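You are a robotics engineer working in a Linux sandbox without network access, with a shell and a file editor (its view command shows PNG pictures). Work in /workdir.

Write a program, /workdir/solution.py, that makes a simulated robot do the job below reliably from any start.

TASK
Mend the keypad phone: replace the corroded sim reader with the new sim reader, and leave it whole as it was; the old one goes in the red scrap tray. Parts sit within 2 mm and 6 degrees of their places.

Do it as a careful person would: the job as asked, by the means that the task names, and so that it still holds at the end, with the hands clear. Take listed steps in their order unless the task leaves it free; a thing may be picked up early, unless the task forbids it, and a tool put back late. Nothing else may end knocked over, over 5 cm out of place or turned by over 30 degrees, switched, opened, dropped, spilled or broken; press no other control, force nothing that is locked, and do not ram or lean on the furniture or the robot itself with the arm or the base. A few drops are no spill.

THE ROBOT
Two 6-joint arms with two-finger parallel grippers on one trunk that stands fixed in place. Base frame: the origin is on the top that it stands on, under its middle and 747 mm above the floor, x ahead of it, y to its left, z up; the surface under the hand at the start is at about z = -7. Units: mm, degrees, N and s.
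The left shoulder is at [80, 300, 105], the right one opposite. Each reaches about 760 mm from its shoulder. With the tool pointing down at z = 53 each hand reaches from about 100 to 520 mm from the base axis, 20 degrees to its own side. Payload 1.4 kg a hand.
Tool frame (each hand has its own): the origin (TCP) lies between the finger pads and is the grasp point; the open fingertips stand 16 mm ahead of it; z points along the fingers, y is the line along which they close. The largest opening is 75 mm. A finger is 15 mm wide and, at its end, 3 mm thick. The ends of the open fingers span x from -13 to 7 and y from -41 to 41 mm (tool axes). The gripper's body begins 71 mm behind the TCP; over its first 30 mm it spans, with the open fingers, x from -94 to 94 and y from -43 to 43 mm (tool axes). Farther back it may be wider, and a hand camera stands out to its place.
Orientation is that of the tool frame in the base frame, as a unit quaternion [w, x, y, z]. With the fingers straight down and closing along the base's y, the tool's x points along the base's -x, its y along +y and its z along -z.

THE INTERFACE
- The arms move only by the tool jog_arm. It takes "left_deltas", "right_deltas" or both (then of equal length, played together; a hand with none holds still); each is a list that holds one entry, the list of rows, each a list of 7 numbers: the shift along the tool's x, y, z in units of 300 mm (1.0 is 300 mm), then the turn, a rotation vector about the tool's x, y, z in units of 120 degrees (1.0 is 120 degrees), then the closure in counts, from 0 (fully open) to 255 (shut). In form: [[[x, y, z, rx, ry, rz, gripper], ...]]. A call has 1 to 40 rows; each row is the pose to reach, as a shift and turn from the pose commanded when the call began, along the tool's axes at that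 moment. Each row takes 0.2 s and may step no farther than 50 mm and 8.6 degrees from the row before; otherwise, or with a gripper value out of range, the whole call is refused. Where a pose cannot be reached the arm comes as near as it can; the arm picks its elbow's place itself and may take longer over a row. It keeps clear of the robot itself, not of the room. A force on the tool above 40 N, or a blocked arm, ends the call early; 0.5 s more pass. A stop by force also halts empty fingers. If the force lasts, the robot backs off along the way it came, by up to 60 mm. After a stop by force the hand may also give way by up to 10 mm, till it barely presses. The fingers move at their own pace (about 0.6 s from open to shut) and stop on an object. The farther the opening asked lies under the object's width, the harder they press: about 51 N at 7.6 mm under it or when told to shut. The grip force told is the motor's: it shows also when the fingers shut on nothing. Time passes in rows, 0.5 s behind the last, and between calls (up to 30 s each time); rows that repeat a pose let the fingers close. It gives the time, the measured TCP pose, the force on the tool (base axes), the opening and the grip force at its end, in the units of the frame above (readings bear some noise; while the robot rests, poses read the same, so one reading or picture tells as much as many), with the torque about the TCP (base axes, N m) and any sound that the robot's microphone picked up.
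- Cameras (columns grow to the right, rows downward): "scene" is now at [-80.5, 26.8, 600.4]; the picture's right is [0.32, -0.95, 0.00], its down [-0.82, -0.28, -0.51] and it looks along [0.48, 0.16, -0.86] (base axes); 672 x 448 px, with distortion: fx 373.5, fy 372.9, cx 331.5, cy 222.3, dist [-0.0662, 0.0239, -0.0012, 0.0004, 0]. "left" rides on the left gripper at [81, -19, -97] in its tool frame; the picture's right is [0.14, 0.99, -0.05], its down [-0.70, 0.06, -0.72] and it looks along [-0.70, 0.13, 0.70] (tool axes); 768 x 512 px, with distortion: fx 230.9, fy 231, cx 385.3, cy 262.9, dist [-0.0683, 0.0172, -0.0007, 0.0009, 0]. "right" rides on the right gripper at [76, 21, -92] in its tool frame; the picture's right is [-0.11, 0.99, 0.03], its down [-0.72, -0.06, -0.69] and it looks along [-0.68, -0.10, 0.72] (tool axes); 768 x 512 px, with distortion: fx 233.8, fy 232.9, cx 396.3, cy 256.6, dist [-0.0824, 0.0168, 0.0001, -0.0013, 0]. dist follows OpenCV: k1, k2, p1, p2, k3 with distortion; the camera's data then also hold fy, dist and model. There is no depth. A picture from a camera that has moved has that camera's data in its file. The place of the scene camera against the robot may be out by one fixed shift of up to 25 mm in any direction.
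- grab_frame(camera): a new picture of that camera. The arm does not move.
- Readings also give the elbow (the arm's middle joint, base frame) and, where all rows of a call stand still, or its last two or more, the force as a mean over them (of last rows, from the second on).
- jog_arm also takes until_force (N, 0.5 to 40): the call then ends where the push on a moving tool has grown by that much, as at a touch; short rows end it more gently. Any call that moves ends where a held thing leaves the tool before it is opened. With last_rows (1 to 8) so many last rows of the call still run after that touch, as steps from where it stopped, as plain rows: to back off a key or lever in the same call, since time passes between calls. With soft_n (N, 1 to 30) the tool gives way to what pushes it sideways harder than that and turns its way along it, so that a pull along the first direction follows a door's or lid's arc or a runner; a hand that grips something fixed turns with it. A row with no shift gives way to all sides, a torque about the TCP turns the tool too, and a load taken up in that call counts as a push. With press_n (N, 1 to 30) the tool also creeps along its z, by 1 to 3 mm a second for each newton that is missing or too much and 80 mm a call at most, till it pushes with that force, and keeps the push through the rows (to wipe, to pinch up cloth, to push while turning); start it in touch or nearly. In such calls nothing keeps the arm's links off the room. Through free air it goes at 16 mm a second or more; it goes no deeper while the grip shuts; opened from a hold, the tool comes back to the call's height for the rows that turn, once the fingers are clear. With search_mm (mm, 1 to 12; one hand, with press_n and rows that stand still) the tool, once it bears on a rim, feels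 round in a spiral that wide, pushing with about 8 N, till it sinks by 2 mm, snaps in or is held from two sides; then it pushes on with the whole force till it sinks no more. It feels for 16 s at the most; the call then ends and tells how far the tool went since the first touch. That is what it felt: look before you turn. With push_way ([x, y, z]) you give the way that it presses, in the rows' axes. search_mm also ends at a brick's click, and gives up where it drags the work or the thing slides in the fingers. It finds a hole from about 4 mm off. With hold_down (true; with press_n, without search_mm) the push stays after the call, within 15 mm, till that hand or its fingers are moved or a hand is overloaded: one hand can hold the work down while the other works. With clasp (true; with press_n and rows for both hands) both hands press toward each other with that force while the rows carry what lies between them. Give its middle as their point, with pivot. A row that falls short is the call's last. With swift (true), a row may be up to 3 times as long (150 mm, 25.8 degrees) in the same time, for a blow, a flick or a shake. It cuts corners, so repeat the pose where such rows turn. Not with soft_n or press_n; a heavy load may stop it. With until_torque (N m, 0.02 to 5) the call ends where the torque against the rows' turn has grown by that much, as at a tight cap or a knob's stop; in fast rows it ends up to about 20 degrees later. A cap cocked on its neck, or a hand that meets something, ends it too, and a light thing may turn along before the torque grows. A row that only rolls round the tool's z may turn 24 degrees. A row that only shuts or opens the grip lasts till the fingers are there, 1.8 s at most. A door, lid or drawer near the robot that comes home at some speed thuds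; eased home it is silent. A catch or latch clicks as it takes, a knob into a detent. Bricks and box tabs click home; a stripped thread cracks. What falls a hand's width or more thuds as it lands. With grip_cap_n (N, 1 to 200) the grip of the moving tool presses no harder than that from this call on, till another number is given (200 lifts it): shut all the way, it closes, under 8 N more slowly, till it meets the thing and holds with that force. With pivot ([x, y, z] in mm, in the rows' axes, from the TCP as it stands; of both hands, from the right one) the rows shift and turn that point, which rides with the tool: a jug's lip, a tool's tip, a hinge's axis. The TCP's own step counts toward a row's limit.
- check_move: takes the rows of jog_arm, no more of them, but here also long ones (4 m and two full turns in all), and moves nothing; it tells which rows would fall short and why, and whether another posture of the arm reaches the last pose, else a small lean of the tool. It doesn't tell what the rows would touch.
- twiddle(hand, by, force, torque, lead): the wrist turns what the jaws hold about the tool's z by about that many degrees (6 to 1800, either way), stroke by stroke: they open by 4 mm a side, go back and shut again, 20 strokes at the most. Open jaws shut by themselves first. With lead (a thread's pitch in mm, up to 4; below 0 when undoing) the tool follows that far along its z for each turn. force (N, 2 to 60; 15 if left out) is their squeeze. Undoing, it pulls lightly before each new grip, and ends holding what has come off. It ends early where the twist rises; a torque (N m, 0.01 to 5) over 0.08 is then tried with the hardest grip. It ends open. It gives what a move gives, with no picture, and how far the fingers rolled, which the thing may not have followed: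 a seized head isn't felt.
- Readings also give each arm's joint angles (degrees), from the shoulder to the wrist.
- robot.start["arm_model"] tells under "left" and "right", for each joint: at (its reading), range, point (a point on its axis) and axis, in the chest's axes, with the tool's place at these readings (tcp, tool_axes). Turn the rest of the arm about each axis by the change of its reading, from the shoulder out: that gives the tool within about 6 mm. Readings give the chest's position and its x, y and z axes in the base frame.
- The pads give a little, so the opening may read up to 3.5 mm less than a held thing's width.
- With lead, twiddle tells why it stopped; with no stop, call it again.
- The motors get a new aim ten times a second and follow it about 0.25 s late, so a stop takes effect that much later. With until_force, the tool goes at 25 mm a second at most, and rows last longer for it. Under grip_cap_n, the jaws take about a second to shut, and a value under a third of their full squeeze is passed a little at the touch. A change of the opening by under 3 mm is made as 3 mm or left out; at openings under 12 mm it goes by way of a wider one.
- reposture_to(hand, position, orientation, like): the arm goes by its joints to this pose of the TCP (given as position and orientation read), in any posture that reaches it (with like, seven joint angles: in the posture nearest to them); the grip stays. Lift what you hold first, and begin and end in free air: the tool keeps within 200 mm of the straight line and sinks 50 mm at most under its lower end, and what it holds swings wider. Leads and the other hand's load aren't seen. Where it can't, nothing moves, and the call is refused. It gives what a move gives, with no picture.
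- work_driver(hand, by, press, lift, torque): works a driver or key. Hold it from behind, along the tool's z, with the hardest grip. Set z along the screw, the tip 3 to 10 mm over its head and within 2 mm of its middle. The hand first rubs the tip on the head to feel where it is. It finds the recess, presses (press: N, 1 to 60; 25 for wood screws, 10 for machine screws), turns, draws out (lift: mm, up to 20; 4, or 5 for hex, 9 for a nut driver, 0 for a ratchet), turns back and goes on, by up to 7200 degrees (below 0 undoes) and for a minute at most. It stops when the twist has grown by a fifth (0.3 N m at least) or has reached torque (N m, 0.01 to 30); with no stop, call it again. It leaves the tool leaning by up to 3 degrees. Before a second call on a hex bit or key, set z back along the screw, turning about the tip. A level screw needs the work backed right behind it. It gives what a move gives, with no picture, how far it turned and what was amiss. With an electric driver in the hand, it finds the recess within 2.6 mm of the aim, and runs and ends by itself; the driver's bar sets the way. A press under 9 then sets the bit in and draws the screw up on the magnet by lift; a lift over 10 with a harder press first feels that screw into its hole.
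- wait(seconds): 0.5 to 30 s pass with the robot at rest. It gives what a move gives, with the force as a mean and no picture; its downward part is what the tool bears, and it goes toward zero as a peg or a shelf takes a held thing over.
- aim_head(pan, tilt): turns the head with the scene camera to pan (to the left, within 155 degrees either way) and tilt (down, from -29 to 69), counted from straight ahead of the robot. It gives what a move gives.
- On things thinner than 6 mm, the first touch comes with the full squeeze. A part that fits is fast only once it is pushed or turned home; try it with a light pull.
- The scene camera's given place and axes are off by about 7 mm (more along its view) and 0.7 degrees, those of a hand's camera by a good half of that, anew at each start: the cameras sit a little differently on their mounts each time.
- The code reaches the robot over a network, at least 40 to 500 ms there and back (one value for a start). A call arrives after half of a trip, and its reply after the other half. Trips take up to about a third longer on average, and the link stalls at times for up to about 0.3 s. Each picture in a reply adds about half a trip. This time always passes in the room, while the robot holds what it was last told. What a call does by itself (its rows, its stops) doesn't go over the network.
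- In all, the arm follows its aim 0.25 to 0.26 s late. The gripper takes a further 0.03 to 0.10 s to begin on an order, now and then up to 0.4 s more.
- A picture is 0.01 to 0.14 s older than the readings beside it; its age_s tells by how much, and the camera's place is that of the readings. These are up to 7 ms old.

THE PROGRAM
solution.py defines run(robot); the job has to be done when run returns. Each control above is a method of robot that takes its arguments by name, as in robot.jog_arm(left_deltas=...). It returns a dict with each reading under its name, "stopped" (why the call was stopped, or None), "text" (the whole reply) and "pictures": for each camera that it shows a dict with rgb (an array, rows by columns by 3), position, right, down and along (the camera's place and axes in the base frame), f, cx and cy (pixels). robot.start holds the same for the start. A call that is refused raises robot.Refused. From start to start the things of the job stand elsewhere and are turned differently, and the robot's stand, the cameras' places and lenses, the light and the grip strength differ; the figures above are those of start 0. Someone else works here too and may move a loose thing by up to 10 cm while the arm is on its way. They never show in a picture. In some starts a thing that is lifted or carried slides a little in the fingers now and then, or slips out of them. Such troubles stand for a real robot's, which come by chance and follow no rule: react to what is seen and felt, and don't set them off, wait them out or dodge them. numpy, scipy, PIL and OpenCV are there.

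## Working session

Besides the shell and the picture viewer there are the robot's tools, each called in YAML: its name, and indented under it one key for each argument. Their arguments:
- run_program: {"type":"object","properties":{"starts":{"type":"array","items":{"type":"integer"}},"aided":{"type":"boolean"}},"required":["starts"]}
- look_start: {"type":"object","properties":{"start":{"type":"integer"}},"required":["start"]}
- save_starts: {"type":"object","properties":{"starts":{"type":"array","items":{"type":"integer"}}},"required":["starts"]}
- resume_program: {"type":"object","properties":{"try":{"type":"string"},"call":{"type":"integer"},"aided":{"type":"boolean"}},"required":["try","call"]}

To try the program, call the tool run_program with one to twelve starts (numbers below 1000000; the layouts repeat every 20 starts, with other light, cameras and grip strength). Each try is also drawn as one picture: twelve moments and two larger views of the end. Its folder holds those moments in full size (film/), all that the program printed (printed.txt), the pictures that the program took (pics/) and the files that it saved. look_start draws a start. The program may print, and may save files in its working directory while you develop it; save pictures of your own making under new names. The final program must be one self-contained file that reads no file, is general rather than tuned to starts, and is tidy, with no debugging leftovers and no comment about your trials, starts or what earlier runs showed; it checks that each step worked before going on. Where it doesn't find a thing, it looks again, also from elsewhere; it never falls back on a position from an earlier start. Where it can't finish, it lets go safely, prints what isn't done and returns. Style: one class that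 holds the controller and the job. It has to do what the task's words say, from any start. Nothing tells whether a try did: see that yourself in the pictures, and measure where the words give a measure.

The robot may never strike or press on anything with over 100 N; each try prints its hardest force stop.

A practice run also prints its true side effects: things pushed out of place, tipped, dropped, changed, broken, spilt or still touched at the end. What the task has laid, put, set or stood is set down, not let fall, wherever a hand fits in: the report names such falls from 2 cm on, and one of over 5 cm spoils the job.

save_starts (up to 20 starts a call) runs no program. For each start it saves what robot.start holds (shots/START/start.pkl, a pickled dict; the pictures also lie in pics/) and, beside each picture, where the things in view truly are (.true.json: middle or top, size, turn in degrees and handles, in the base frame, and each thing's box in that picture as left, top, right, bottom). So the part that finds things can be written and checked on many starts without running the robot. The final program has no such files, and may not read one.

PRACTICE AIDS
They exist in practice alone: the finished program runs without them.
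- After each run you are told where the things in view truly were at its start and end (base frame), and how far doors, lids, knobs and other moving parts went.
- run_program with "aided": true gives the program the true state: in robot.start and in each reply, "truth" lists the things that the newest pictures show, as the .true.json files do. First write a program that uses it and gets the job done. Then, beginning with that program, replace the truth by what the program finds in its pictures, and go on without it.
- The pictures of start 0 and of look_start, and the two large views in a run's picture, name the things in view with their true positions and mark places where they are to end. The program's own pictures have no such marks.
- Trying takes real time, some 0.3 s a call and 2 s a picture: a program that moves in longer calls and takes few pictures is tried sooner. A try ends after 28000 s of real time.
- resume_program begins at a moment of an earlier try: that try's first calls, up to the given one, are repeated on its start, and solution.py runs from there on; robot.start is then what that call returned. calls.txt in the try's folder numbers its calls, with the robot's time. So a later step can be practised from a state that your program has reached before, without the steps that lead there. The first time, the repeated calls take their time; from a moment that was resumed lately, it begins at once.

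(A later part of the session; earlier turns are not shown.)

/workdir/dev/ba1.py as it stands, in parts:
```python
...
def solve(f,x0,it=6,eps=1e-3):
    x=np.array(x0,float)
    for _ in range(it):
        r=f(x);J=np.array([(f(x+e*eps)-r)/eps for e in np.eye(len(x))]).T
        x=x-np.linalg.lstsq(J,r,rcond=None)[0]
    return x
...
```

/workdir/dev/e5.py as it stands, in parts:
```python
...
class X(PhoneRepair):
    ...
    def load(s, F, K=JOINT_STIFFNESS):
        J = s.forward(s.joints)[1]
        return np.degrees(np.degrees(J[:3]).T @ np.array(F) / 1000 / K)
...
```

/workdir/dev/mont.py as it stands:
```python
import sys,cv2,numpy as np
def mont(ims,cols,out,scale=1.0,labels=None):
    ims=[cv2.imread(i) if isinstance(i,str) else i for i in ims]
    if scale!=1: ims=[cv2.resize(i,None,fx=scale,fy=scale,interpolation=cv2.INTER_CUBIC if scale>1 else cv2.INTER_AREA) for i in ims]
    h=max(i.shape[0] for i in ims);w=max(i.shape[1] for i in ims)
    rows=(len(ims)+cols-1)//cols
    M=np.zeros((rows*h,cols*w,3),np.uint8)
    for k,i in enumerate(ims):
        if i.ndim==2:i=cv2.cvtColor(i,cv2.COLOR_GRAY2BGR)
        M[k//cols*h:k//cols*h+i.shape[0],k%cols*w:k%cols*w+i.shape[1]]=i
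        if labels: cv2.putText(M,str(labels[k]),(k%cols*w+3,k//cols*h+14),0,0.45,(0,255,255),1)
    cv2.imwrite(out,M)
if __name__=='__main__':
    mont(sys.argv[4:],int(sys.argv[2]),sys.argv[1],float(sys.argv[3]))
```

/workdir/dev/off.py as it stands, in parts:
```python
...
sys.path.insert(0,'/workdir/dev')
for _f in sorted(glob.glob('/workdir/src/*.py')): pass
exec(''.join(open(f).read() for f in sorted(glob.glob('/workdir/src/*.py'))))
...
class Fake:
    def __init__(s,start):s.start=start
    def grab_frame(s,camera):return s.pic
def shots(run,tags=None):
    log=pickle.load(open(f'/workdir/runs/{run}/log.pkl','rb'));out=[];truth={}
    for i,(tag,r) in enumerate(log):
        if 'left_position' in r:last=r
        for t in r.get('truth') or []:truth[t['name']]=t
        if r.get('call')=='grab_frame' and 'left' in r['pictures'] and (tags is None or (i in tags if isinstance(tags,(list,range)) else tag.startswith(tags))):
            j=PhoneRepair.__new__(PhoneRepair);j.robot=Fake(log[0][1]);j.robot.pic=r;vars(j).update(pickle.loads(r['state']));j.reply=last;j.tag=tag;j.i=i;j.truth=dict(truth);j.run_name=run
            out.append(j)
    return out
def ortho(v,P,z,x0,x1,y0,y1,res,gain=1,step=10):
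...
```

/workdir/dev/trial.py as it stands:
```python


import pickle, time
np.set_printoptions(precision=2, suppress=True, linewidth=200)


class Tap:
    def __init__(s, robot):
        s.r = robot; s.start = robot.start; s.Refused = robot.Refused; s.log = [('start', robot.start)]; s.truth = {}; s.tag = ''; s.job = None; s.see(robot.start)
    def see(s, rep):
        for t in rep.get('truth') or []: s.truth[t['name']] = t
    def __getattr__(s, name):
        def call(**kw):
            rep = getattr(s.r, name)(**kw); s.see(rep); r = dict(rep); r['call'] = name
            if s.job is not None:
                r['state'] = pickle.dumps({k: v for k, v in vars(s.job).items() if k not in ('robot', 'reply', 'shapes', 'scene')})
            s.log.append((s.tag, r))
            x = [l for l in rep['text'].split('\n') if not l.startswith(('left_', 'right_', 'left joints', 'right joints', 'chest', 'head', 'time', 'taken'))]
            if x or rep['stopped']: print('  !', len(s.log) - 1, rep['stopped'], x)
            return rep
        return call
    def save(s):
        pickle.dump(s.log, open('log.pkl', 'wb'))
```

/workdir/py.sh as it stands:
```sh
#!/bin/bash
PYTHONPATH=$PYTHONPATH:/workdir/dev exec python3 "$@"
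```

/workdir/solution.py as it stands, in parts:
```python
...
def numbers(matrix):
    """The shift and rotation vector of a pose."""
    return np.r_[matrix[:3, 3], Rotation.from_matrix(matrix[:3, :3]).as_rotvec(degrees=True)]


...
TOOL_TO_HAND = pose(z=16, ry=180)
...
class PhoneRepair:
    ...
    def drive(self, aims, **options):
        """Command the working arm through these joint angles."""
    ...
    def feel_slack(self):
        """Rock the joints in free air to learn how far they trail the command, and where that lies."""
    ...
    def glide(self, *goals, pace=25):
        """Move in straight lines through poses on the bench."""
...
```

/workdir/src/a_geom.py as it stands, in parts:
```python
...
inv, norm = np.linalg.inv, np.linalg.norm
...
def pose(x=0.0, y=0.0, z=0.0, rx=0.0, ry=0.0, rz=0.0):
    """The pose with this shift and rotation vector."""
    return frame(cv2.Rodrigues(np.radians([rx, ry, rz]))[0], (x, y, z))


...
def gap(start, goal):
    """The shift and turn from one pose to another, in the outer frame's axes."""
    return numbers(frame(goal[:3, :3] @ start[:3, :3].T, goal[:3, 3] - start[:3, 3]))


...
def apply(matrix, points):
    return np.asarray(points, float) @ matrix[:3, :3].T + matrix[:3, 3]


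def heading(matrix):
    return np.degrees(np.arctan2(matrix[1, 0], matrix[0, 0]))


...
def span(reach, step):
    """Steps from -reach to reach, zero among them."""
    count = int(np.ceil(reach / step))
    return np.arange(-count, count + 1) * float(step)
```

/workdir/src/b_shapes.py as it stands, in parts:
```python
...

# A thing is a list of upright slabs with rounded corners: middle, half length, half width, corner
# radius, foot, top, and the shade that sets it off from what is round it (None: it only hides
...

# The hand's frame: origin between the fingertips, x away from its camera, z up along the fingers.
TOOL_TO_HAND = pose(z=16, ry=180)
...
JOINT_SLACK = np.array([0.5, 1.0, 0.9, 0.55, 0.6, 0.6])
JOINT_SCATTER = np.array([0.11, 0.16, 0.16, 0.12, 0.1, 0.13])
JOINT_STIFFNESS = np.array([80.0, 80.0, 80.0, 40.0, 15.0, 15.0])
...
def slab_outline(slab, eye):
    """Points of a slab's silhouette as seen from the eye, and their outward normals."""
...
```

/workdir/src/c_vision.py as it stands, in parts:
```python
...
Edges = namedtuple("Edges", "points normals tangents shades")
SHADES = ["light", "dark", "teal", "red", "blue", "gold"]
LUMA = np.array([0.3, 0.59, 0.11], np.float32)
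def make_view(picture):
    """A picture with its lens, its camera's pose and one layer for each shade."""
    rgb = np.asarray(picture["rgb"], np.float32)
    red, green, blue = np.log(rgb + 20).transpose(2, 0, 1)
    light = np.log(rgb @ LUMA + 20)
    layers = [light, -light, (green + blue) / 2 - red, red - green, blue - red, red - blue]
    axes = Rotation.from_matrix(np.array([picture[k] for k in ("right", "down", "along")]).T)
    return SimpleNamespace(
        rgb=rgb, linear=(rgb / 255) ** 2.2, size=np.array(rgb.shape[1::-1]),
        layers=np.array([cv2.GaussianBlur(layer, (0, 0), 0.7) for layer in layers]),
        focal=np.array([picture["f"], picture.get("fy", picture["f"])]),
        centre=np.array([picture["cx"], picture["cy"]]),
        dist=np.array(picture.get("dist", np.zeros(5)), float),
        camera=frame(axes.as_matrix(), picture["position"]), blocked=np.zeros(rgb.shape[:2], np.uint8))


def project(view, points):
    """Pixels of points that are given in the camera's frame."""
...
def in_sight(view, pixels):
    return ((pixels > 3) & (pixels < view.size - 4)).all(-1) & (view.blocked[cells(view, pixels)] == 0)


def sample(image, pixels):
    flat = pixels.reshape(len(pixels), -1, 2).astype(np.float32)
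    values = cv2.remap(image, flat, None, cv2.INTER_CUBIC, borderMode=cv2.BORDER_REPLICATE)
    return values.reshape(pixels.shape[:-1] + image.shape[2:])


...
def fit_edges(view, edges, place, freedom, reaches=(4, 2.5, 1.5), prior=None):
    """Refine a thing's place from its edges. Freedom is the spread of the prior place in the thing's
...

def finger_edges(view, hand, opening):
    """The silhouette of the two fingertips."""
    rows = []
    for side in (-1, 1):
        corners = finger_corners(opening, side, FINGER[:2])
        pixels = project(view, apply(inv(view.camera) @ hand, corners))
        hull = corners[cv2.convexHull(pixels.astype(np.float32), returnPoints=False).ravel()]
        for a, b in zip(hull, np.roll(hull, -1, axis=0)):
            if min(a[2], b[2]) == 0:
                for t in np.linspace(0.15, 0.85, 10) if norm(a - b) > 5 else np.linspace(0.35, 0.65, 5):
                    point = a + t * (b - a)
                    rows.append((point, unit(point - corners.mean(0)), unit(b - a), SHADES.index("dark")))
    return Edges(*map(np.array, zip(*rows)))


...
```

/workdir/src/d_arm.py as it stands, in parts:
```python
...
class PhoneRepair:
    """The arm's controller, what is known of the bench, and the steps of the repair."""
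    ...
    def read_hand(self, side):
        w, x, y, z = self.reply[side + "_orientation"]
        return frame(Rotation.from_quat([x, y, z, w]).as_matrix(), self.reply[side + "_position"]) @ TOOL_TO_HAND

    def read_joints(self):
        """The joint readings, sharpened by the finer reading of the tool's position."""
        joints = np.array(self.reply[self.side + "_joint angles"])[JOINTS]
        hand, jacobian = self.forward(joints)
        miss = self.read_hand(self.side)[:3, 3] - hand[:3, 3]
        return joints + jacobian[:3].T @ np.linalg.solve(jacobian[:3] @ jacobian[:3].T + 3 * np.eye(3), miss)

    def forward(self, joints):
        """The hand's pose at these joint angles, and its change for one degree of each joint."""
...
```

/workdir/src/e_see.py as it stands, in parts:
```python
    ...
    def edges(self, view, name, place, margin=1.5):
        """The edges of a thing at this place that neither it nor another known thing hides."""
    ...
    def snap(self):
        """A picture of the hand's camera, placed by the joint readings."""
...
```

View /workdir/v/a.png

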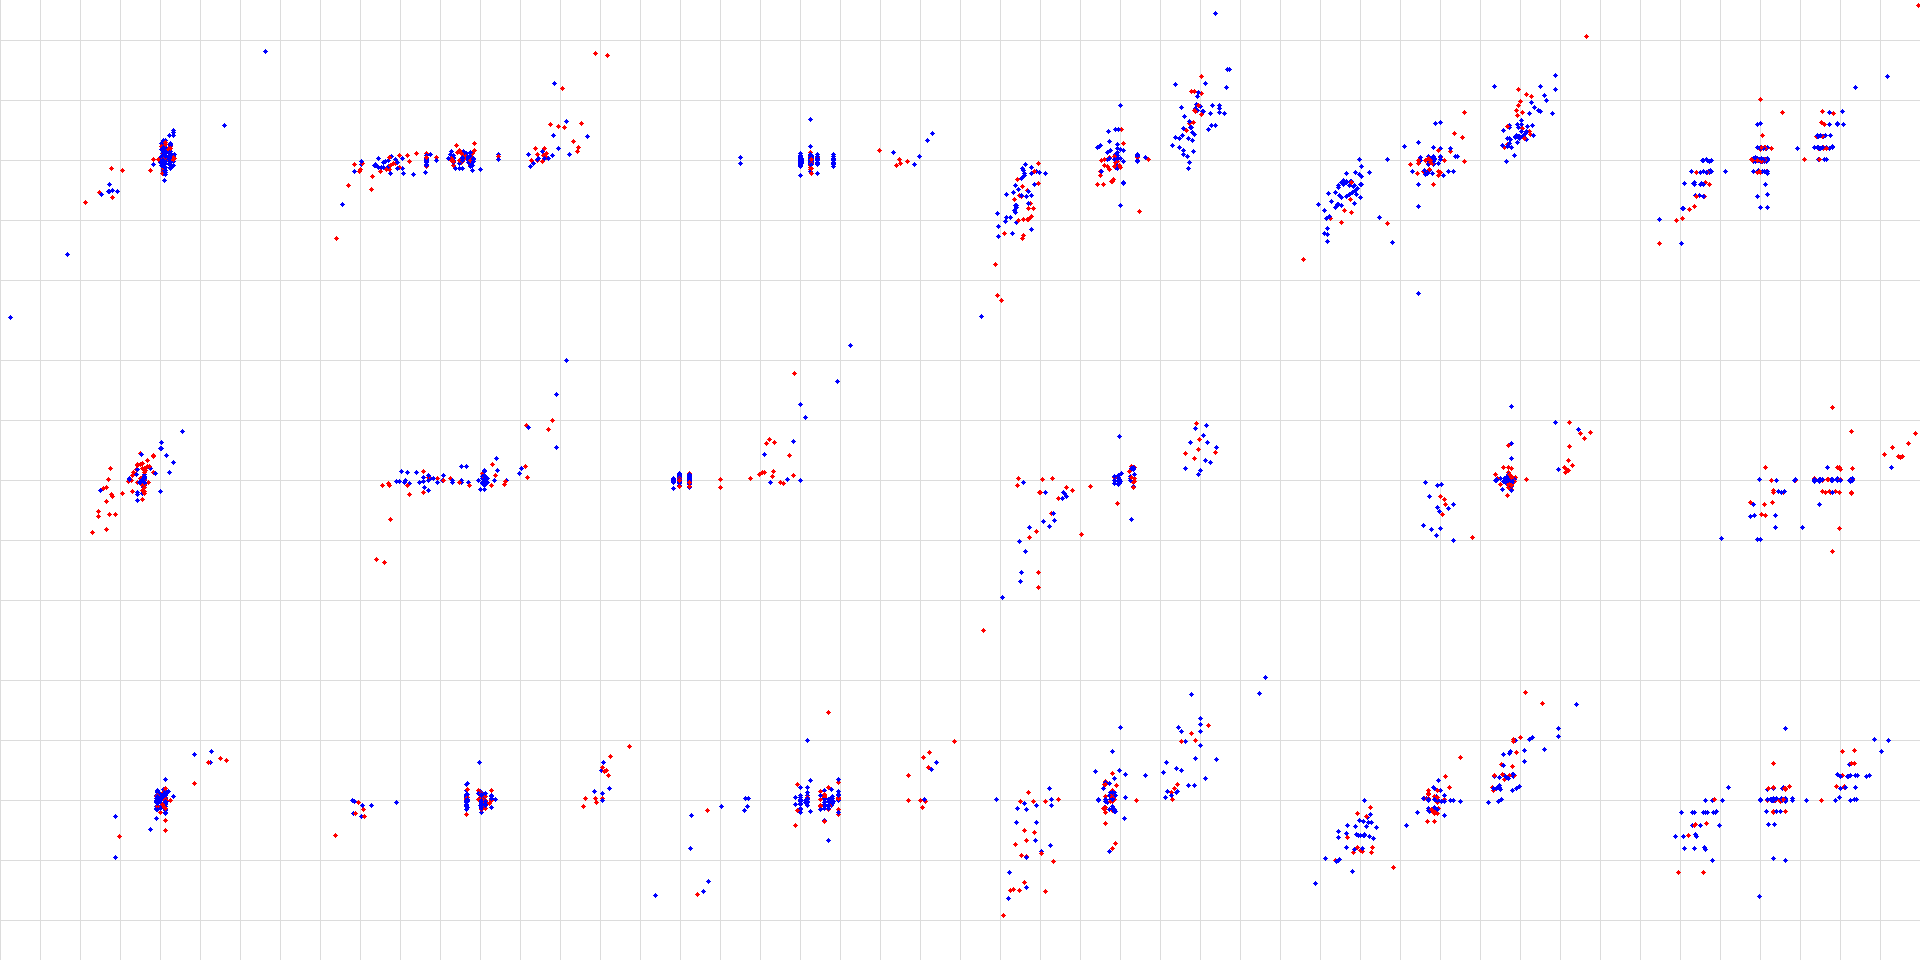

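```bash
cd /workdir && cat > /tmp/a.py <<'E'
from off import *
for run in ['008_start0','008_start6','008_start9']:
    log=pickle.load(open(f'runs/{run}/log.pkl','rb'));j=PhoneRepair(Fake(log[0][1]));M=j.mount
    D=[];seq=[]
    for i,(tag,r) in enumerate(log):
        if 'left_position' in r:j.reply=r;seq.append((j.read_joints(),None))
        if r.get('call')=='grab_frame':
            if i==25:print(r.keys(),r['text'],{k:v for k,v in r['pictures']['left'].items() if k!='rgb'})
            h=make_view(r['pictures']['left']).camera@inv(M);d=gap(j.read_hand('left'),h)
            if tag=='go':D.append(d)
            if tag in('go','open','reader'):
                k=shots(run,[i])[0] if 0 else None
                k=PhoneRepair.__new__(PhoneRepair);k.robot=Fake(log[0][1]);k.robot.pic=r;vars(k).update(pickle.loads(r['state']));k.reply=j.reply
                v=k.snap();P=k.places['vice'];p,sh=fit_edges(v,k.edges(v,'vice',P),P,np.array([9,9,9,3,3,3]),(6,4,2.5,1.5))
                q=seq[-1][0];q2=q+np.linalg.solve(j.forward(q)[1],d)
                seq.append((q2,P@inv(p)@k.hand))
    D=np.array(D);print(run,'creep rms',np.sqrt((D**2).mean(0)),'max',abs(D).max(0))
    def f(x,use):
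        out=[];s=np.zeros(6);last=seq[0][0];b=np.abs(x[12:])*use
        for q,H in seq:
            s=np.clip(s-(q-last),-b,b);last=q
            if H is not None:out.append(gap(pose(*x[:6])@j.forward(q+x[6:12]+s)[0],H)/[.3,.3,.3,.15,.15,.15])
        return np.r_[np.ravel(out),x/np.r_[20,20,20,2,2,3,[2]*6,[1]*6]]
    for use in(0,1):
        o=least_squares(f,np.r_[np.zeros(12),[.1]*6],args=(use,));print(use,o.x[12:],(o.fun[:-18].reshape(-1,6)*[.3,.3,.3,.15,.15,.15]).std(0))
E
./py.sh /tmp/a.py
```

```text
dict_keys(['stopped', 'text', 'taken', 'truth', 'pictures', 'call', 'state']) taken {'position': array([223.2,  72.9, 145.5]), 'right': array([-0.22,  0.97,  0.06]), 'down': array([0.68, 0.11, 0.72]), 'along': array([ 0.7 ,  0.21, -0.69]), 'f': 230.9, 'cx': 385.3, 'cy': 262.9, 'fy': 231.0, 'dist': array([-0.07,  0.02, -0.  ,  0.  ,  0.  ]), 'model': 'radial', 'age_s': 0.029}
008_start0 creep rms [0.4  0.33 0.17 0.09 0.1  0.05] max [1.05 0.65 0.32 0.21 0.2  0.13]
0 [0. 0. 0. 0. 0. 0.] [0.43 0.62 0.3  0.45 0.39 0.19]
1 [0.2  0.04 0.02 0.08 0.02 0.08] [0.31 0.34 0.22 0.44 0.4  0.13]
dict_keys(['stopped', 'text', 'taken', 'truth', 'pictures', 'call', 'state']) taken {'position': array([128.5, 201.7, 144.8]), 'right': array([-0.19,  0.98, -0.03]), 'down': array([0.7 , 0.16, 0.7 ]), 'along': array([ 0.69,  0.11, -0.72]), 'f': 427.3, 'cx': 384.8, 'cy': 263.1, 'fy': 428.2, 'dist': array([-0.1 , -0.01,  0.  , -0.  ,  0.  ]), 'model': 'radial', 'age_s': 0.018}
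008_start6 creep rms [0.62 0.4  0.18 0.12 0.14 0.09] max [1.68 0.79 0.36 0.26 0.34 0.24]
0 [0. 0. 0. 0. 0. 0.] [0.44 0.45 0.36 0.18 0.29 0.16]
1 [0.24 0.03 0.06 0.1  0.05 0.05] [0.39 0.19 0.29 0.17 0.29 0.08]
dict_keys(['stopped', 'text', 'taken', 'truth', 'pictures', 'call', 'state']) taken {'position': array([245.6, -73.2, 149.1]), 'right': array([-0.45,  0.89,  0.01]), 'down': array([0.65, 0.32, 0.69]), 'along': array([ 0.61,  0.32, -0.72]), 'f': 267.4, 'cx': 368.3, 'cy': 249.6, 'fy': 267.3, 'dist': array([-0.1 ,  0.04,  0.  , -0.  ,  0.  ]), 'model': 'radial', 'age_s': 0.046}
008_start9 creep rms [0.29 0.34 0.21 0.06 0.11 0.08] max [0.56 0.79 0.45 0.14 0.23 0.16]
0 [0. 0. 0. 0. 0. 0.] [0.6  0.51 0.29 0.24 0.18 0.16]
1 [0.14 0.06 0.03 0.05 0.04 0.04] [0.48 0.24 0.18 0.22 0.14 0.11]
```

```bash
cd /workdir && cat > dev/e7.py <<'E'
def run(robot):
    t = Tap(robot); s = PhoneRepair(t); t.job = None; rng = np.random.default_rng(1); out = []
    try:
        s.glide(pose(290, 80, 100)); s.feel_slack(); print('slack', s.slack)
        for g in [pose(200, 300, 50), pose(185, 320, 50), pose(170, 320, 50), pose(130, 20, 50), pose(150, 20, 50), pose(700, 0, 50)]:
            d = [*(numbers(TOOL_TO_HAND @ inv(s.command) @ g @ inv(TOOL_TO_HAND)) / np.repeat([300, 120], 3)).tolist(), 0.]
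            r = robot.check_move(left_deltas=[[d]]); print(g[:3, 3], {k: v for k, v in r.items() if k not in ('truth', 'pictures', 'text')})
        q0 = s.joints
        for k in range(150):
            mode = k % 5; q = s.joints; used = rng.random(6) < .55
            way = np.sign(q0 - q + rng.normal(0, .4, 6)) * used; ch = way * rng.uniform(-.1, .6, 6)
            lead = q + way * s.slack + ch
            rows = [[lead], [lead] * 4, [lead] * 3 + [q + ch] * 2, [lead, q + ch], [q + way * s.slack * .7, lead - ch * .6, lead - ch * .3, lead, lead, q + ch]][mode]
            s.drive(rows); q1 = s.joints
            s.reply = t.wait(seconds=.8); s.joints = s.read_joints()
            out.append((mode, way, lead - q, q1 - q, s.joints - q))
    finally:
        pickle.dump(out, open('steps.pkl', 'wb'))
E
cat src/*.py dev/trial.py dev/e7.py > solution.py
```

```text
(no output)
```

run_program:
  starts: [0,6,9]
  aided: true

```text
start 0: the program ran to its end; ended at 426 s after 311 calls; force stops 0; side effects: none; picture: runs/009_start0/film.png
truly, at the start (base frame, mm): new sim reader middle [250.0, 227.0, 11.0], turned -65.0 degrees; teal back cover middle [303.0, 101.0, 27.0], turned -83.0 degrees; scrap top [335.0, -83.0, -3.0], turned -83.0 degrees; spares rest middle [231.0, 267.0, 1.0], turned -65.0 degrees; red scrap tray middle [335.0, -83.0, 5.0], turned -83.0 degrees; leaflet middle [589.0, 5.0, 125.0], turned -82.0 degrees
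truly, at the end (base frame, mm): new sim reader middle [250.0, 227.0, 11.0], turned -65.0 degrees; teal back cover middle [303.0, 101.0, 27.0], turned -83.0 degrees; scrap top [335.0, -83.0, -3.0], turned -83.0 degrees; red scrap tray middle [335.0, -83.0, 5.0], turned -83.0 degrees; spares rest middle [231.0, 267.0, 1.0], turned -65.0 degrees; leaflet middle [589.0, 5.0, 125.0], turned -82.0 degrees
slack [0.48 1.12 1.   0.57 0.87 0.53]
[200. 300.  50.] {'stopped': None, 'left hand would fall short': "row 1 (row 1: the arm would meet the robot's body; short by 3.0 mm and 0.0 degrees; another posture of the arm reaches the last pose)"}
[185. 320.  50.] {'stopped': None, 'left hand would fall short': "row 1 (row 1: the arm would meet the robot's body; short by 27.0 mm and 0.0 degrees; no clear posture reaches the last pose from here; it does with the tool turned by [-11.0, 11.0, 0.0] degrees about the base axes)"}
[170. 320.  50.] {'stopped': None, 'left hand would fall short': "row 1 (row 1: the arm would meet the robot's body; short by 37.0 mm and 0.0 degrees; no clear posture reaches the last pose from here; it does with the tool turned by [0.0, 15.0, 0.0] degrees about the base axes)"}
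[130.  20.  50.] {'stopped': None, 'every row is in reach': ''}
[150.  20.  50.] {'stopped': None, 'every row is in reach': ''}
[700.   0.  50.] {'stopped': None, 'left hand would fall short': 'row 1 (row 1: joint 4 at its end (1 is at the shoulder); short by 319.0 mm and 2.0 degrees; no clear posture reaches the last pose from here)'}

start 6: the program ran to its end; ended at 494 s after 311 calls; force stops 0; side effects: none; picture: runs/009_start6/film.png
truly, at the start (base frame, mm): teal back cover middle [222.0, 214.0, 25.0], turned -88.0 degrees; scrap top [241.0, 23.0, -3.0], turned -81.0 degrees; leaflet middle [477.0, 215.0, 125.0], turned -90.0 degrees; red scrap tray middle [241.0, 23.0, 5.0], turned -81.0 degrees; spares rest middle [219.0, 439.0, 1.0], turned -100.0 degrees; lid rest middle [260.0, -690.0, 1.0], turned -88.0 degrees
truly, at the end (base frame, mm): teal back cover middle [222.0, 214.0, 25.0], turned -88.0 degrees; scrap top [241.0, 23.0, -3.0], turned -81.0 degrees; red scrap tray middle [241.0, 23.0, 5.0], turned -81.0 degrees; leaflet middle [477.0, 215.0, 125.0], turned -90.0 degrees; spares rest middle [219.0, 439.0, 1.0], turned -100.0 degrees; lid rest middle [260.0, -690.0, 1.0], turned -88.0 degrees
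slack [0.32 1.1  0.87 0.57 0.66 0.85]
[200. 300.  50.] {'stopped': None, 'left hand would fall short': "row 1 (row 1: the arm would meet the robot's body; short by 3.0 mm and 0.0 degrees; another posture of the arm reaches the last pose)"}
[185. 320.  50.] {'stopped': None, 'left hand would fall short': "row 1 (row 1: the arm would meet the robot's body; short by 27.0 mm and 0.0 degrees; no clear posture reaches the last pose from here; it does with the tool turned by [-11.0, 11.0, 0.0] degrees about the base axes)"}
[170. 320.  50.] {'stopped': None, 'left hand would fall short': "row 1 (row 1: the arm would meet the robot's body; short by 37.0 mm and 0.0 degrees; no clear posture reaches the last pose from here; it does with the tool turned by [0.0, 15.0, 0.0] degrees about the base axes)"}
[130.  20.  50.] {'stopped': None, 'every row is in reach': ''}
[150.  20.  50.] {'stopped': None, 'every row is in reach': ''}
[700.   0.  50.] {'stopped': None, 'left hand would fall short': 'row 1 (row 1: joint 4 at its end (1 is at the shoulder); short by 316.0 mm and 1.0 degrees; no clear posture reaches the last pose from here)'}

start 9: the program ran to its end; ended at 430 s after 311 calls; force stops 0; side effects: none; picture: runs/009_start9/film.png
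truly, at the start (base frame, mm): new sim reader middle [169.0, 89.0, 14.0], turned -62.0 degrees; teal back cover middle [305.0, -40.0, 29.0], turned -77.0 degrees; scrap top [359.0, -227.0, 1.0], turned -72.0 degrees; red scrap tray middle [359.0, -227.0, 9.0], turned -72.0 degrees; leaflet middle [563.0, 68.0, 129.0], turned -79.0 degrees; spares rest middle [147.0, 130.0, 5.0], turned -62.0 degrees
truly, at the end (base frame, mm): new sim reader middle [169.0, 89.0, 14.0], turned -62.0 degrees; teal back cover middle [305.0, -40.0, 29.0], turned -77.0 degrees; scrap top [359.0, -227.0, 1.0], turned -72.0 degrees; red scrap tray middle [359.0, -227.0, 9.0], turned -72.0 degrees; spares rest middle [147.0, 130.0, 5.0], turned -62.0 degrees; leaflet middle [563.0, 68.0, 129.0], turned -79.0 degrees
slack [0.38 1.01 0.9  0.61 0.8  0.82]
[200. 300.  50.] {'stopped': None, 'left hand would fall short': "row 1 (row 1: the arm would meet the robot's body; short by 5.0 mm and 0.0 degrees; another posture of the arm reaches the last pose)"}
[185. 320.  50.] {'stopped': None, 'left hand would fall short': "row 1 (row 1: the arm would meet the robot's body; short by 28.0 mm and 0.0 degrees; no clear posture reaches the last pose from here; it does with the tool turned by [-11.0, 11.0, 0.0] degrees about the base axes)"}
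[170. 320.  50.] {'stopped': None, 'left hand would fall short': "row 1 (row 1: the arm would meet the robot's body; short by 38.0 mm and 0.0 degrees; no clear posture reaches the last pose from here; it does with the tool turned by [0.0, 15.0, 0.0] degrees about the base axes)"}
[130.  20.  50.] {'stopped': None, 'every row is in reach': ''}
[150.  20.  50.] {'stopped': None, 'every row is in reach': ''}
[700.   0.  50.] {'stopped': None, 'left hand would fall short': 'row 1 (row 1: joint 4 at its end (1 is at the shoulder); short by 323.0 mm and 2.0 degrees; no clear posture reaches the last pose from here)'}
```

```bash
cd /workdir && cat > /tmp/a.py <<'E'
from off import *
for mode in range(5):
    R=[];C=[];G=[];E=[];B=[]
    for n in(0,6,9):
        D=[d for d in pickle.load(open(f'runs/009_start{n}/steps.pkl','rb')) if d[0]==mode]
        w,l,m1,m2=[np.array([d[k] for d in D]) for k in range(1,5)];r=[];g=[];e=[];b=[]
        for k in range(6):
            u=w[:,k]!=0
            f=lambda x:x[2]*w[u,k]*np.maximum(0,w[u,k]*(l[u,k]-x[0])-x[1])-m2[u,k]
            o=least_squares(f,[0,.4,1]);r.append(np.sqrt((o.fun**2).sum()/(u.sum()-3)));g.append(o.x[2]);b.append(o.x[1]);e.append(m2[~u,k].std())
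        R.append(r);G.append(g);C.append((m2-m1).std(0));E.append(e);B.append(b)
    print(mode,'resid',np.mean(R,0),'gain',np.mean(G,0),'band',np.mean(B,0),'creep',np.mean(C,0),'eased',np.mean(E,0))
D=pickle.load(open(f'runs/009_start0/steps.pkl','rb'))
for d in D[:15]:print(d[0],d[2],d[3],d[4]-d[3])
E
./py.sh /tmp/a.py
```

```text
0 resid [0.11 0.18 0.24 0.13 0.12 0.13] gain [0.67 0.67 1.03 0.69 0.95 0.77] band [0.11 0.96 0.87 0.2  0.56 0.44] creep [0.05 0.12 0.12 0.08 0.11 0.13] eased [0.08 0.04 0.05 0.06 0.05 0.03]
1 resid [0.11 0.13 0.22 0.19 0.12 0.14] gain [0.76 0.55 0.27 0.71 1.04 0.82] band [ 0.18  0.69 -0.11  0.28  0.61  0.43] creep [0.01 0.   0.   0.01 0.01 0.01] eased [0.08 0.04 0.04 0.06 0.06 0.06]
2 resid [0.1  0.1  0.14 0.11 0.08 0.13] gain [0.81 0.95 0.68 1.03 0.91 0.7 ] band [0.44 1.18 0.76 0.58 0.68 0.53] creep [0.01 0.   0.   0.01 0.01 0.  ] eased [0.11 0.04 0.04 0.08 0.05 0.05]
3 resid [0.08 0.03 0.06 0.08 0.06 0.07] gain [0.57 0.1  1.57 0.44 0.43 0.55] band [   0.41    1.08 -798.7     0.47    0.81    0.81] creep [0.02 0.01 0.01 0.02 0.02 0.02] eased [0.06 0.03 0.03 0.04 0.03 0.03]
4 resid [0.07 0.12 0.19 0.14 0.08 0.1 ] gain [0.87 1.73 0.53 0.46 0.93 0.9 ] band [0.41 1.13 0.62 0.22 0.7  0.66] creep [0.02 0.01 0.02 0.03 0.02 0.03] eased [0.08 0.03 0.03 0.06 0.04 0.05]
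0 [-0.61  0.    1.11  0.    0.87  0.71] [-0.22 -0.08  0.21 -0.11  0.02 -0.1 ] [-0.02  0.04 -0.03  0.02  0.11  0.1 ]
1 [-0.46 -1.46  0.   -0.9  -1.42  0.  ] [-0.15 -0.5   0.01 -0.39 -0.53 -0.09] [0. 0. 0. 0. 0. 0.]
2 [ 0.95  1.5  -1.45  0.    0.    0.  ] [ 0.22  0.24 -0.32  0.04 -0.01  0.01] [0. 0. 0. 0. 0. 0.]
3 [ 0.82  0.    0.    0.    1.11 -1.05] [ 0.02 -0.01  0.    0.01  0.04 -0.41] [ 0.03 -0.    0.01  0.01 -0.02  0.1 ]
4 [0.42 0.   1.01 0.   0.   0.  ] [-0.14 -0.01  0.02  0.02 -0.03  0.  ] [-0.03  0.   -0.01 -0.01  0.01 -0.  ]
0 [ 0.82  1.59 -1.14  0.85  0.91  1.12] [ 0.23  0.21 -0.06  0.13  0.14  0.49] [ 0.01  0.1  -0.   -0.   -0.    0.2 ]
1 [ 0.96  1.53 -1.15  0.79  0.    0.  ] [ 0.36  0.33  0.    0.07 -0.13 -0.09] [0. 0. 0. 0. 0. 0.]
2 [-0.73 -1.08  1.24 -0.62  0.    0.  ] [-0.23 -0.01  0.29 -0.11  0.01 -0.  ] [0. 0. 0. 0. 0. 0.]
3 [ 0.   -1.3   0.   -0.91  1.26  0.  ] [-0.09 -0.05  0.01 -0.05  0.19 -0.  ] [0. 0. 0. 0. 0. 0.]
4 [-0.72 -1.7   0.    1.    0.    0.  ] [-0.27 -0.62 -0.04  0.37 -0.02  0.01] [ 0.01  0.02  0.   -0.01 -0.01  0.  ]
0 [ 0.    1.28 -1.23  0.    0.93  0.  ] [ 0.02  0.11 -0.26 -0.05  0.16 -0.  ] [ 0.02 -0.04 -0.02 -0.08  0.09 -0.  ]
1 [0.92 0.   0.   0.   0.   0.  ] [ 0.27 -0.03  0.03  0.06 -0.14  0.  ] [0. 0. 0. 0. 0. 0.]
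2 [ 0.    1.34  0.   -1.14 -1.33 -0.9 ] [-0.13  0.    0.02 -0.48 -0.58 -0.61] [0. 0. 0. 0. 0. 0.]
3 [0.   0.   0.92 0.77 1.25 0.53] [-0.05 -0.02 -0.07  0.05  0.12  0.  ] [ 0.01  0.   -0.01 -0.01 -0.01  0.  ]
4 [ 1.05  1.55  1.14  0.56  1.04 -0.66] [ 0.36  0.42  0.13  0.02  0.17 -0.4 ] [-0.   -0.01 -0.01  0.01 -0.   -0.  ]
```

```bash
cd /workdir
mkdir -p dev/src8 && cp src/*.py dev/src8/ && sed 's#/workdir/src/#/workdir/dev/src8/#g' dev/off.py > dev/off8.py && python3 - <<'E'
import re
s=open('/workdir/src/b_shapes.py').read()
a=s.index('# A thing is');b=s.index("# The hand's frame")
s=s[:a]+'''# A shape is a list of upright slabs with rounded corners: middle, half length, half width, corner
# radius, foot, top, and the shade that sets it off from what is round it (None: it only hides
# others). x runs along the phone toward its lens. Sizes are nominal; their scale is measured.
Slab = namedtuple("Slab", "x y half_x half_y radius foot top shade")


def patch(x, y, half_x, half_y, z, shade):
    return Slab(x, y, half_x, half_y, 0.2, z, z, shade)


def disc(x, y, radius, z, shade):
    return Slab(x, y, radius, radius, radius, z, z, shade)


def contacts(x, z):
    return [patch(x + a, b, 1.5, 1.0, z, "gold") for a in (-2.9, 2.9) for b in (-4.84, 0, 4.84)]


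# The phone's origin is on the table under its middle. A part's origin is the middle of its top,
# and its first slab is its body.
SHAPES = {
    "phone": [Slab(0, 0, 85.1, 33.8, 6, 0, 7.7, "dark"), Slab(0, 0, 7.9, 47.5, 2, 0, 1.8, "dark"),
              Slab(0, 0, 66, 16, 1, 8, 25, None), Slab(-74, 0, 11, 6, 1, 10, 23, None),
              Slab(0, 0, 55, 24, 9, 8, 26.2, None), Slab(34, 0, 16, 20, 4, 26, 35.5, None),
              Slab(-46, 0, 5, 19, 4, 26, 35.5, None),
              *(disc(0, y, 3.6, 3.6, "light") for y in (-39.8, 39.8)),
              *(disc(x, y, 1.35, 36.7, "light") for x in (-46.95, 21.4, 44.6) for y in (-15.5, 15.5)),
              disc(42.7, 0, 4.3, 36.75, "light"), disc(42.7, 0, 2.35, 36.8, "dark"),
              disc(27.2, 0, 7.2, 36.7, "light"), *contacts(-13.5, 27.5)],
    "cover": [Slab(0, 0, 55.2, 24.1, 9, -11.65, 0, "teal"), disc(43.3, 0, 4.6, 0, "red")],
    "battery": [Slab(0, 0, 25.7, 16.3, 0.6, -4.9, 0, None), patch(0, 0, 25.7, 16.3, 0, "pale"),
                patch(21.1, 0, 4.3, 15.7, 0.2, "blue")],
    "old reader": [Slab(0, 0, 8, 9.5, 0.3, -3.9, 0, None), patch(0, 0, 7.6, 9.1, 0, "pale")],
    "new reader": [Slab(0, 0, 8, 9.5, 0.3, -3.9, 0, None), patch(0, 0, 7.6, 9.1, 0, "pale"), *contacts(0, 0.1)],
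}

# Where a part sits in the phone, how deep the fingers take it, how far it sinks from the rim of
# its seat, and whether it is the same when turned end for end.
Part = namedtuple("Part", "seat_x seat_z grip_depth pocket reversible")
PARTS = {
    "cover": Part(0, 37.85, 7, 10.5, False),
    "battery": Part(-13.3, 36.65, 3.5, 3, False),
    "old reader": Part(-13.5, 31.3, 1.5, 1.8, True),
    "new reader": Part(-13.5, 31.3, 1.9, 1.8, True),
}

'''+s[b:]
s=s.replace("JOINT_SCATTER = np.array([0.11, 0.16, 0.16, 0.12, 0.1, 0.13])","JOINT_BACKLASH = np.array([0.18, 0.04, 0.04, 0.08, 0.04, 0.06])\nJOINT_SCATTER = np.array([0.12, 0.14, 0.18, 0.11, 0.09, 0.13])")
open('/workdir/src/b_shapes.py','w').write(s)
s=open('/workdir/src/c_vision.py').read()
s=s.replace('"blue", "gold"]','"blue", "gold", "pale"]').replace("blue - red, red - blue]","blue - red, red - blue, 2 * blue - red]")
s=s.replace('''def finger_edges(''','''def level_map(view, middle, reach, cell, height):
    """The pixels that show a square of a level plane; rows run along x, columns along y."""
    x, y = np.meshgrid(middle[0] + span(reach, cell), middle[1] + span(reach, cell), indexing="ij")
    return project(view, apply(inv(view.camera), np.dstack([x, y, np.full(x.shape, height)])))


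def scan_level(view, slabs, middle, reach, cell, turns, count=3):
    """The level places round a point where the picture looks most like these slabs, with scores."""
    fields, outlines = {}, {}
    for slab in slabs:
        if slab.shade:
            key = (SHADES.index(slab.shade), middle[2] + (slab.foot + slab.top) / 2)
            outlines.setdefault(key, []).append(np.hstack(slab_outline(slab, np.zeros(3))))
    for shade, height in outlines:
        pixels = level_map(view, middle, reach, cell, height)
        fall = -np.array(np.gradient(cv2.GaussianBlur(sample(view.layers[shade], pixels), (0, 0), 0.6)))
        strength = norm(fall, axis=0)
        fields[shade, height] = fall * in_sight(view, pixels) / (cv2.dilate(strength, None) + 0.02)
    best, best_turn = -1.0, 0.0
    for turn in turns:
        score, total = 0.0, 0
        for key, rims in outlines.items():
            points, normals = (apply(pose(rz=turn), half) for half in np.hsplit(np.vstack(rims), 2))
            index = np.rint(points[:, :2] / cell).astype(int)
            half = np.abs(index).max()
            for axis in (0, 1):
                kernel = np.zeros((2 * half + 1,) * 2, np.float32)
                np.add.at(kernel, tuple((index + half).T), normals[:, axis])
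                score = score + cv2.filter2D(fields[key][axis], -1, kernel, borderType=cv2.BORDER_CONSTANT)
            total += len(points)
        best, best_turn = np.maximum(best, score / total), np.where(score / total > best, turn, best_turn)
    found, steps = [], span(reach, cell)
    for _ in range(count):
        row, column = np.unravel_index(best.argmax(), best.shape)
        found.append((float(best[row, column]), pose(middle[0] + steps[row], middle[1] + steps[column],
                                                     middle[2], rz=best_turn[row, column])))
        best[max(row - 12, 0):row + 13, max(column - 12, 0):column + 13] = -1
    return found


def finger_edges(''')
open('/workdir/src/c_vision.py','w').write(s)
E
cat >> dev/off.py <<'E'
import json,time
def start(n):
    st=pickle.load(open(f'/workdir/shots/{n}/start.pkl','rb'));T=json.load(open(glob.glob(f'/workdir/shots/{n}/**/*scene*.true.json',recursive=True)[0]));T=T if isinstance(T,list) else T.get('things',T)
    return st,{t['name']:t for t in T}
STARTS=sorted(int(d) for d in os.listdir('/workdir/shots'))
E
cat > /tmp/a.py <<'E'
from off import *
ims=[]
for n in STARTS:
    st,T=start(n);v=make_view(st['pictures']['scene']);t0=time.time()
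    c=SHAPES['cover'][0];sl=[SHAPES['phone'][0],c._replace(foot=26.2,top=37.85)]
    F=scan_level(v,sl,(300,0,0),450,3,range(-90,90,5));P=F[0][1];t=T['teal back cover'];d=P[:2,3]-t['centre'][:2]
    s=f"{n} phone {[round(f[0],2) for f in F]} {d} {heading(P)-t['yaw']-90:.0f} {time.time()-t0:.1f}s"
    if 'new sim reader' in T:
        F=scan_level(v,SHAPES['new reader'][:2],(250,150,19),350,1.5,range(0,180,15),12);t=T['new sim reader']
        s+=' new '+' '.join('%.2f%s'%(f[0],'*' if norm(f[1][:2,3]-d-t['centre'][:2])<15 else '' if f[1][0,3]<420 else 'L') for f in F)
    print(s)
    ims.append(ortho(v,pose(rz=-90),0,-520,400,0,560,.4,1,0))
mont(ims,5,'v/a.png',labels=STARTS)
E
./py.sh /tmp/a.py
```

```text
0 phone [0.78, 0.55, 0.44] [-6. -5.] -2 0.8s new 0.76* 0.55 0.54 0.53L 0.53 0.53L 0.52 0.51L 0.49 0.49 0.49L 0.48
1 phone [0.74, 0.44, 0.42] [ -8. -10.] 1 0.8s new 0.75* 0.58 0.57 0.54 0.53L 0.52 0.51 0.50 0.50L 0.49L 0.49L 0.48
2 phone [0.68, 0.46, 0.42] [-12. -12.] -1 0.7s new 0.72* 0.56 0.55 0.50L 0.48 0.48 0.48L 0.48 0.47L 0.46L 0.46 0.45L
3 phone [0.78, 0.62, 0.47] [-14.  -1.] 2 0.8s new 0.79* 0.52 0.51 0.50 0.50 0.49L 0.49L 0.48 0.45L 0.45 0.45 0.45L
4 phone [0.64, 0.4, 0.36] [ -5. -11.] 0 0.8s new 0.77* 0.54 0.53 0.51L 0.51L 0.50 0.48 0.47 0.47 0.46L 0.46L 0.45
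5 phone [0.66, 0.42, 0.42] [-7. -8.] -1 0.8s new 0.72* 0.64 0.59 0.59 0.59L 0.53 0.53L 0.52L 0.50 0.50L 0.49 0.49L
6 phone [0.7, 0.4, 0.4] [-3. 11.] 3 0.8s
7 phone [0.69, 0.53, 0.47] [ 12. -13.] 0 0.8s new 0.68* 0.60L 0.59 0.54 0.53 0.53 0.52 0.51L 0.50 0.49 0.48 0.48
8 phone [0.6, 0.46, 0.41] [1. 9.] 1 0.8s new 0.66* 0.56 0.56L 0.52 0.52L 0.51 0.51 0.51 0.51 0.51 0.50L 0.49
9 phone [0.74, 0.58, 0.43] [10. -2.] -3 0.8s new 0.73* 0.61 0.57 0.54 0.53L 0.51 0.51 0.50L 0.49L 0.49 0.46L 0.46
10 phone [0.69, 0.6, 0.41] [193. -14.] -42 0.8s new 0.62 0.59 0.55 0.54 0.53L 0.52 0.52L 0.51L 0.48 0.48L 0.47L 0.47
12 phone [0.66, 0.58, 0.44] [ 8. 12.] 1 0.8s new 0.68* 0.60 0.59 0.57L 0.54 0.53 0.52L 0.50L 0.49 0.48 0.48 0.47
13 phone [0.57, 0.48, 0.38] [ 8. 18.] 1 0.8s new 0.63* 0.56 0.52 0.52L 0.51 0.50 0.49 0.48L 0.48 0.47 0.47 0.47
14 phone [0.79, 0.47, 0.44] [-19.   0.] -1 0.8s new 0.70* 0.65 0.62 0.54L 0.53L 0.52 0.52L 0.51 0.51L 0.50L 0.50 0.49
15 phone [0.63, 0.57, 0.42] [6. 7.] 1 0.8s new 0.62* 0.55L 0.55 0.52 0.50L 0.49L 0.48 0.48L 0.48L 0.48 0.47L 0.46
16 phone [0.79, 0.56, 0.45] [14. -8.] -1 0.8s
17 phone [0.72, 0.46, 0.45] [  8. -10.] 2 0.8s new 0.71* 0.60L 0.57L 0.56 0.54 0.54 0.54 0.53 0.53 0.52 0.52L 0.51L
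18 phone [0.78, 0.56, 0.42] [0. 0.] 1 0.8s new 0.72* 0.63 0.57 0.56 0.52L 0.52 0.49 0.49 0.49 0.48 0.48 0.48
19 phone [0.77, 0.52, 0.47] [-5. 23.] 1 0.8s new 0.69* 0.59 0.59 0.55L 0.52L 0.50 0.49L 0.49L 0.48 0.47 0.47 0.46L
```

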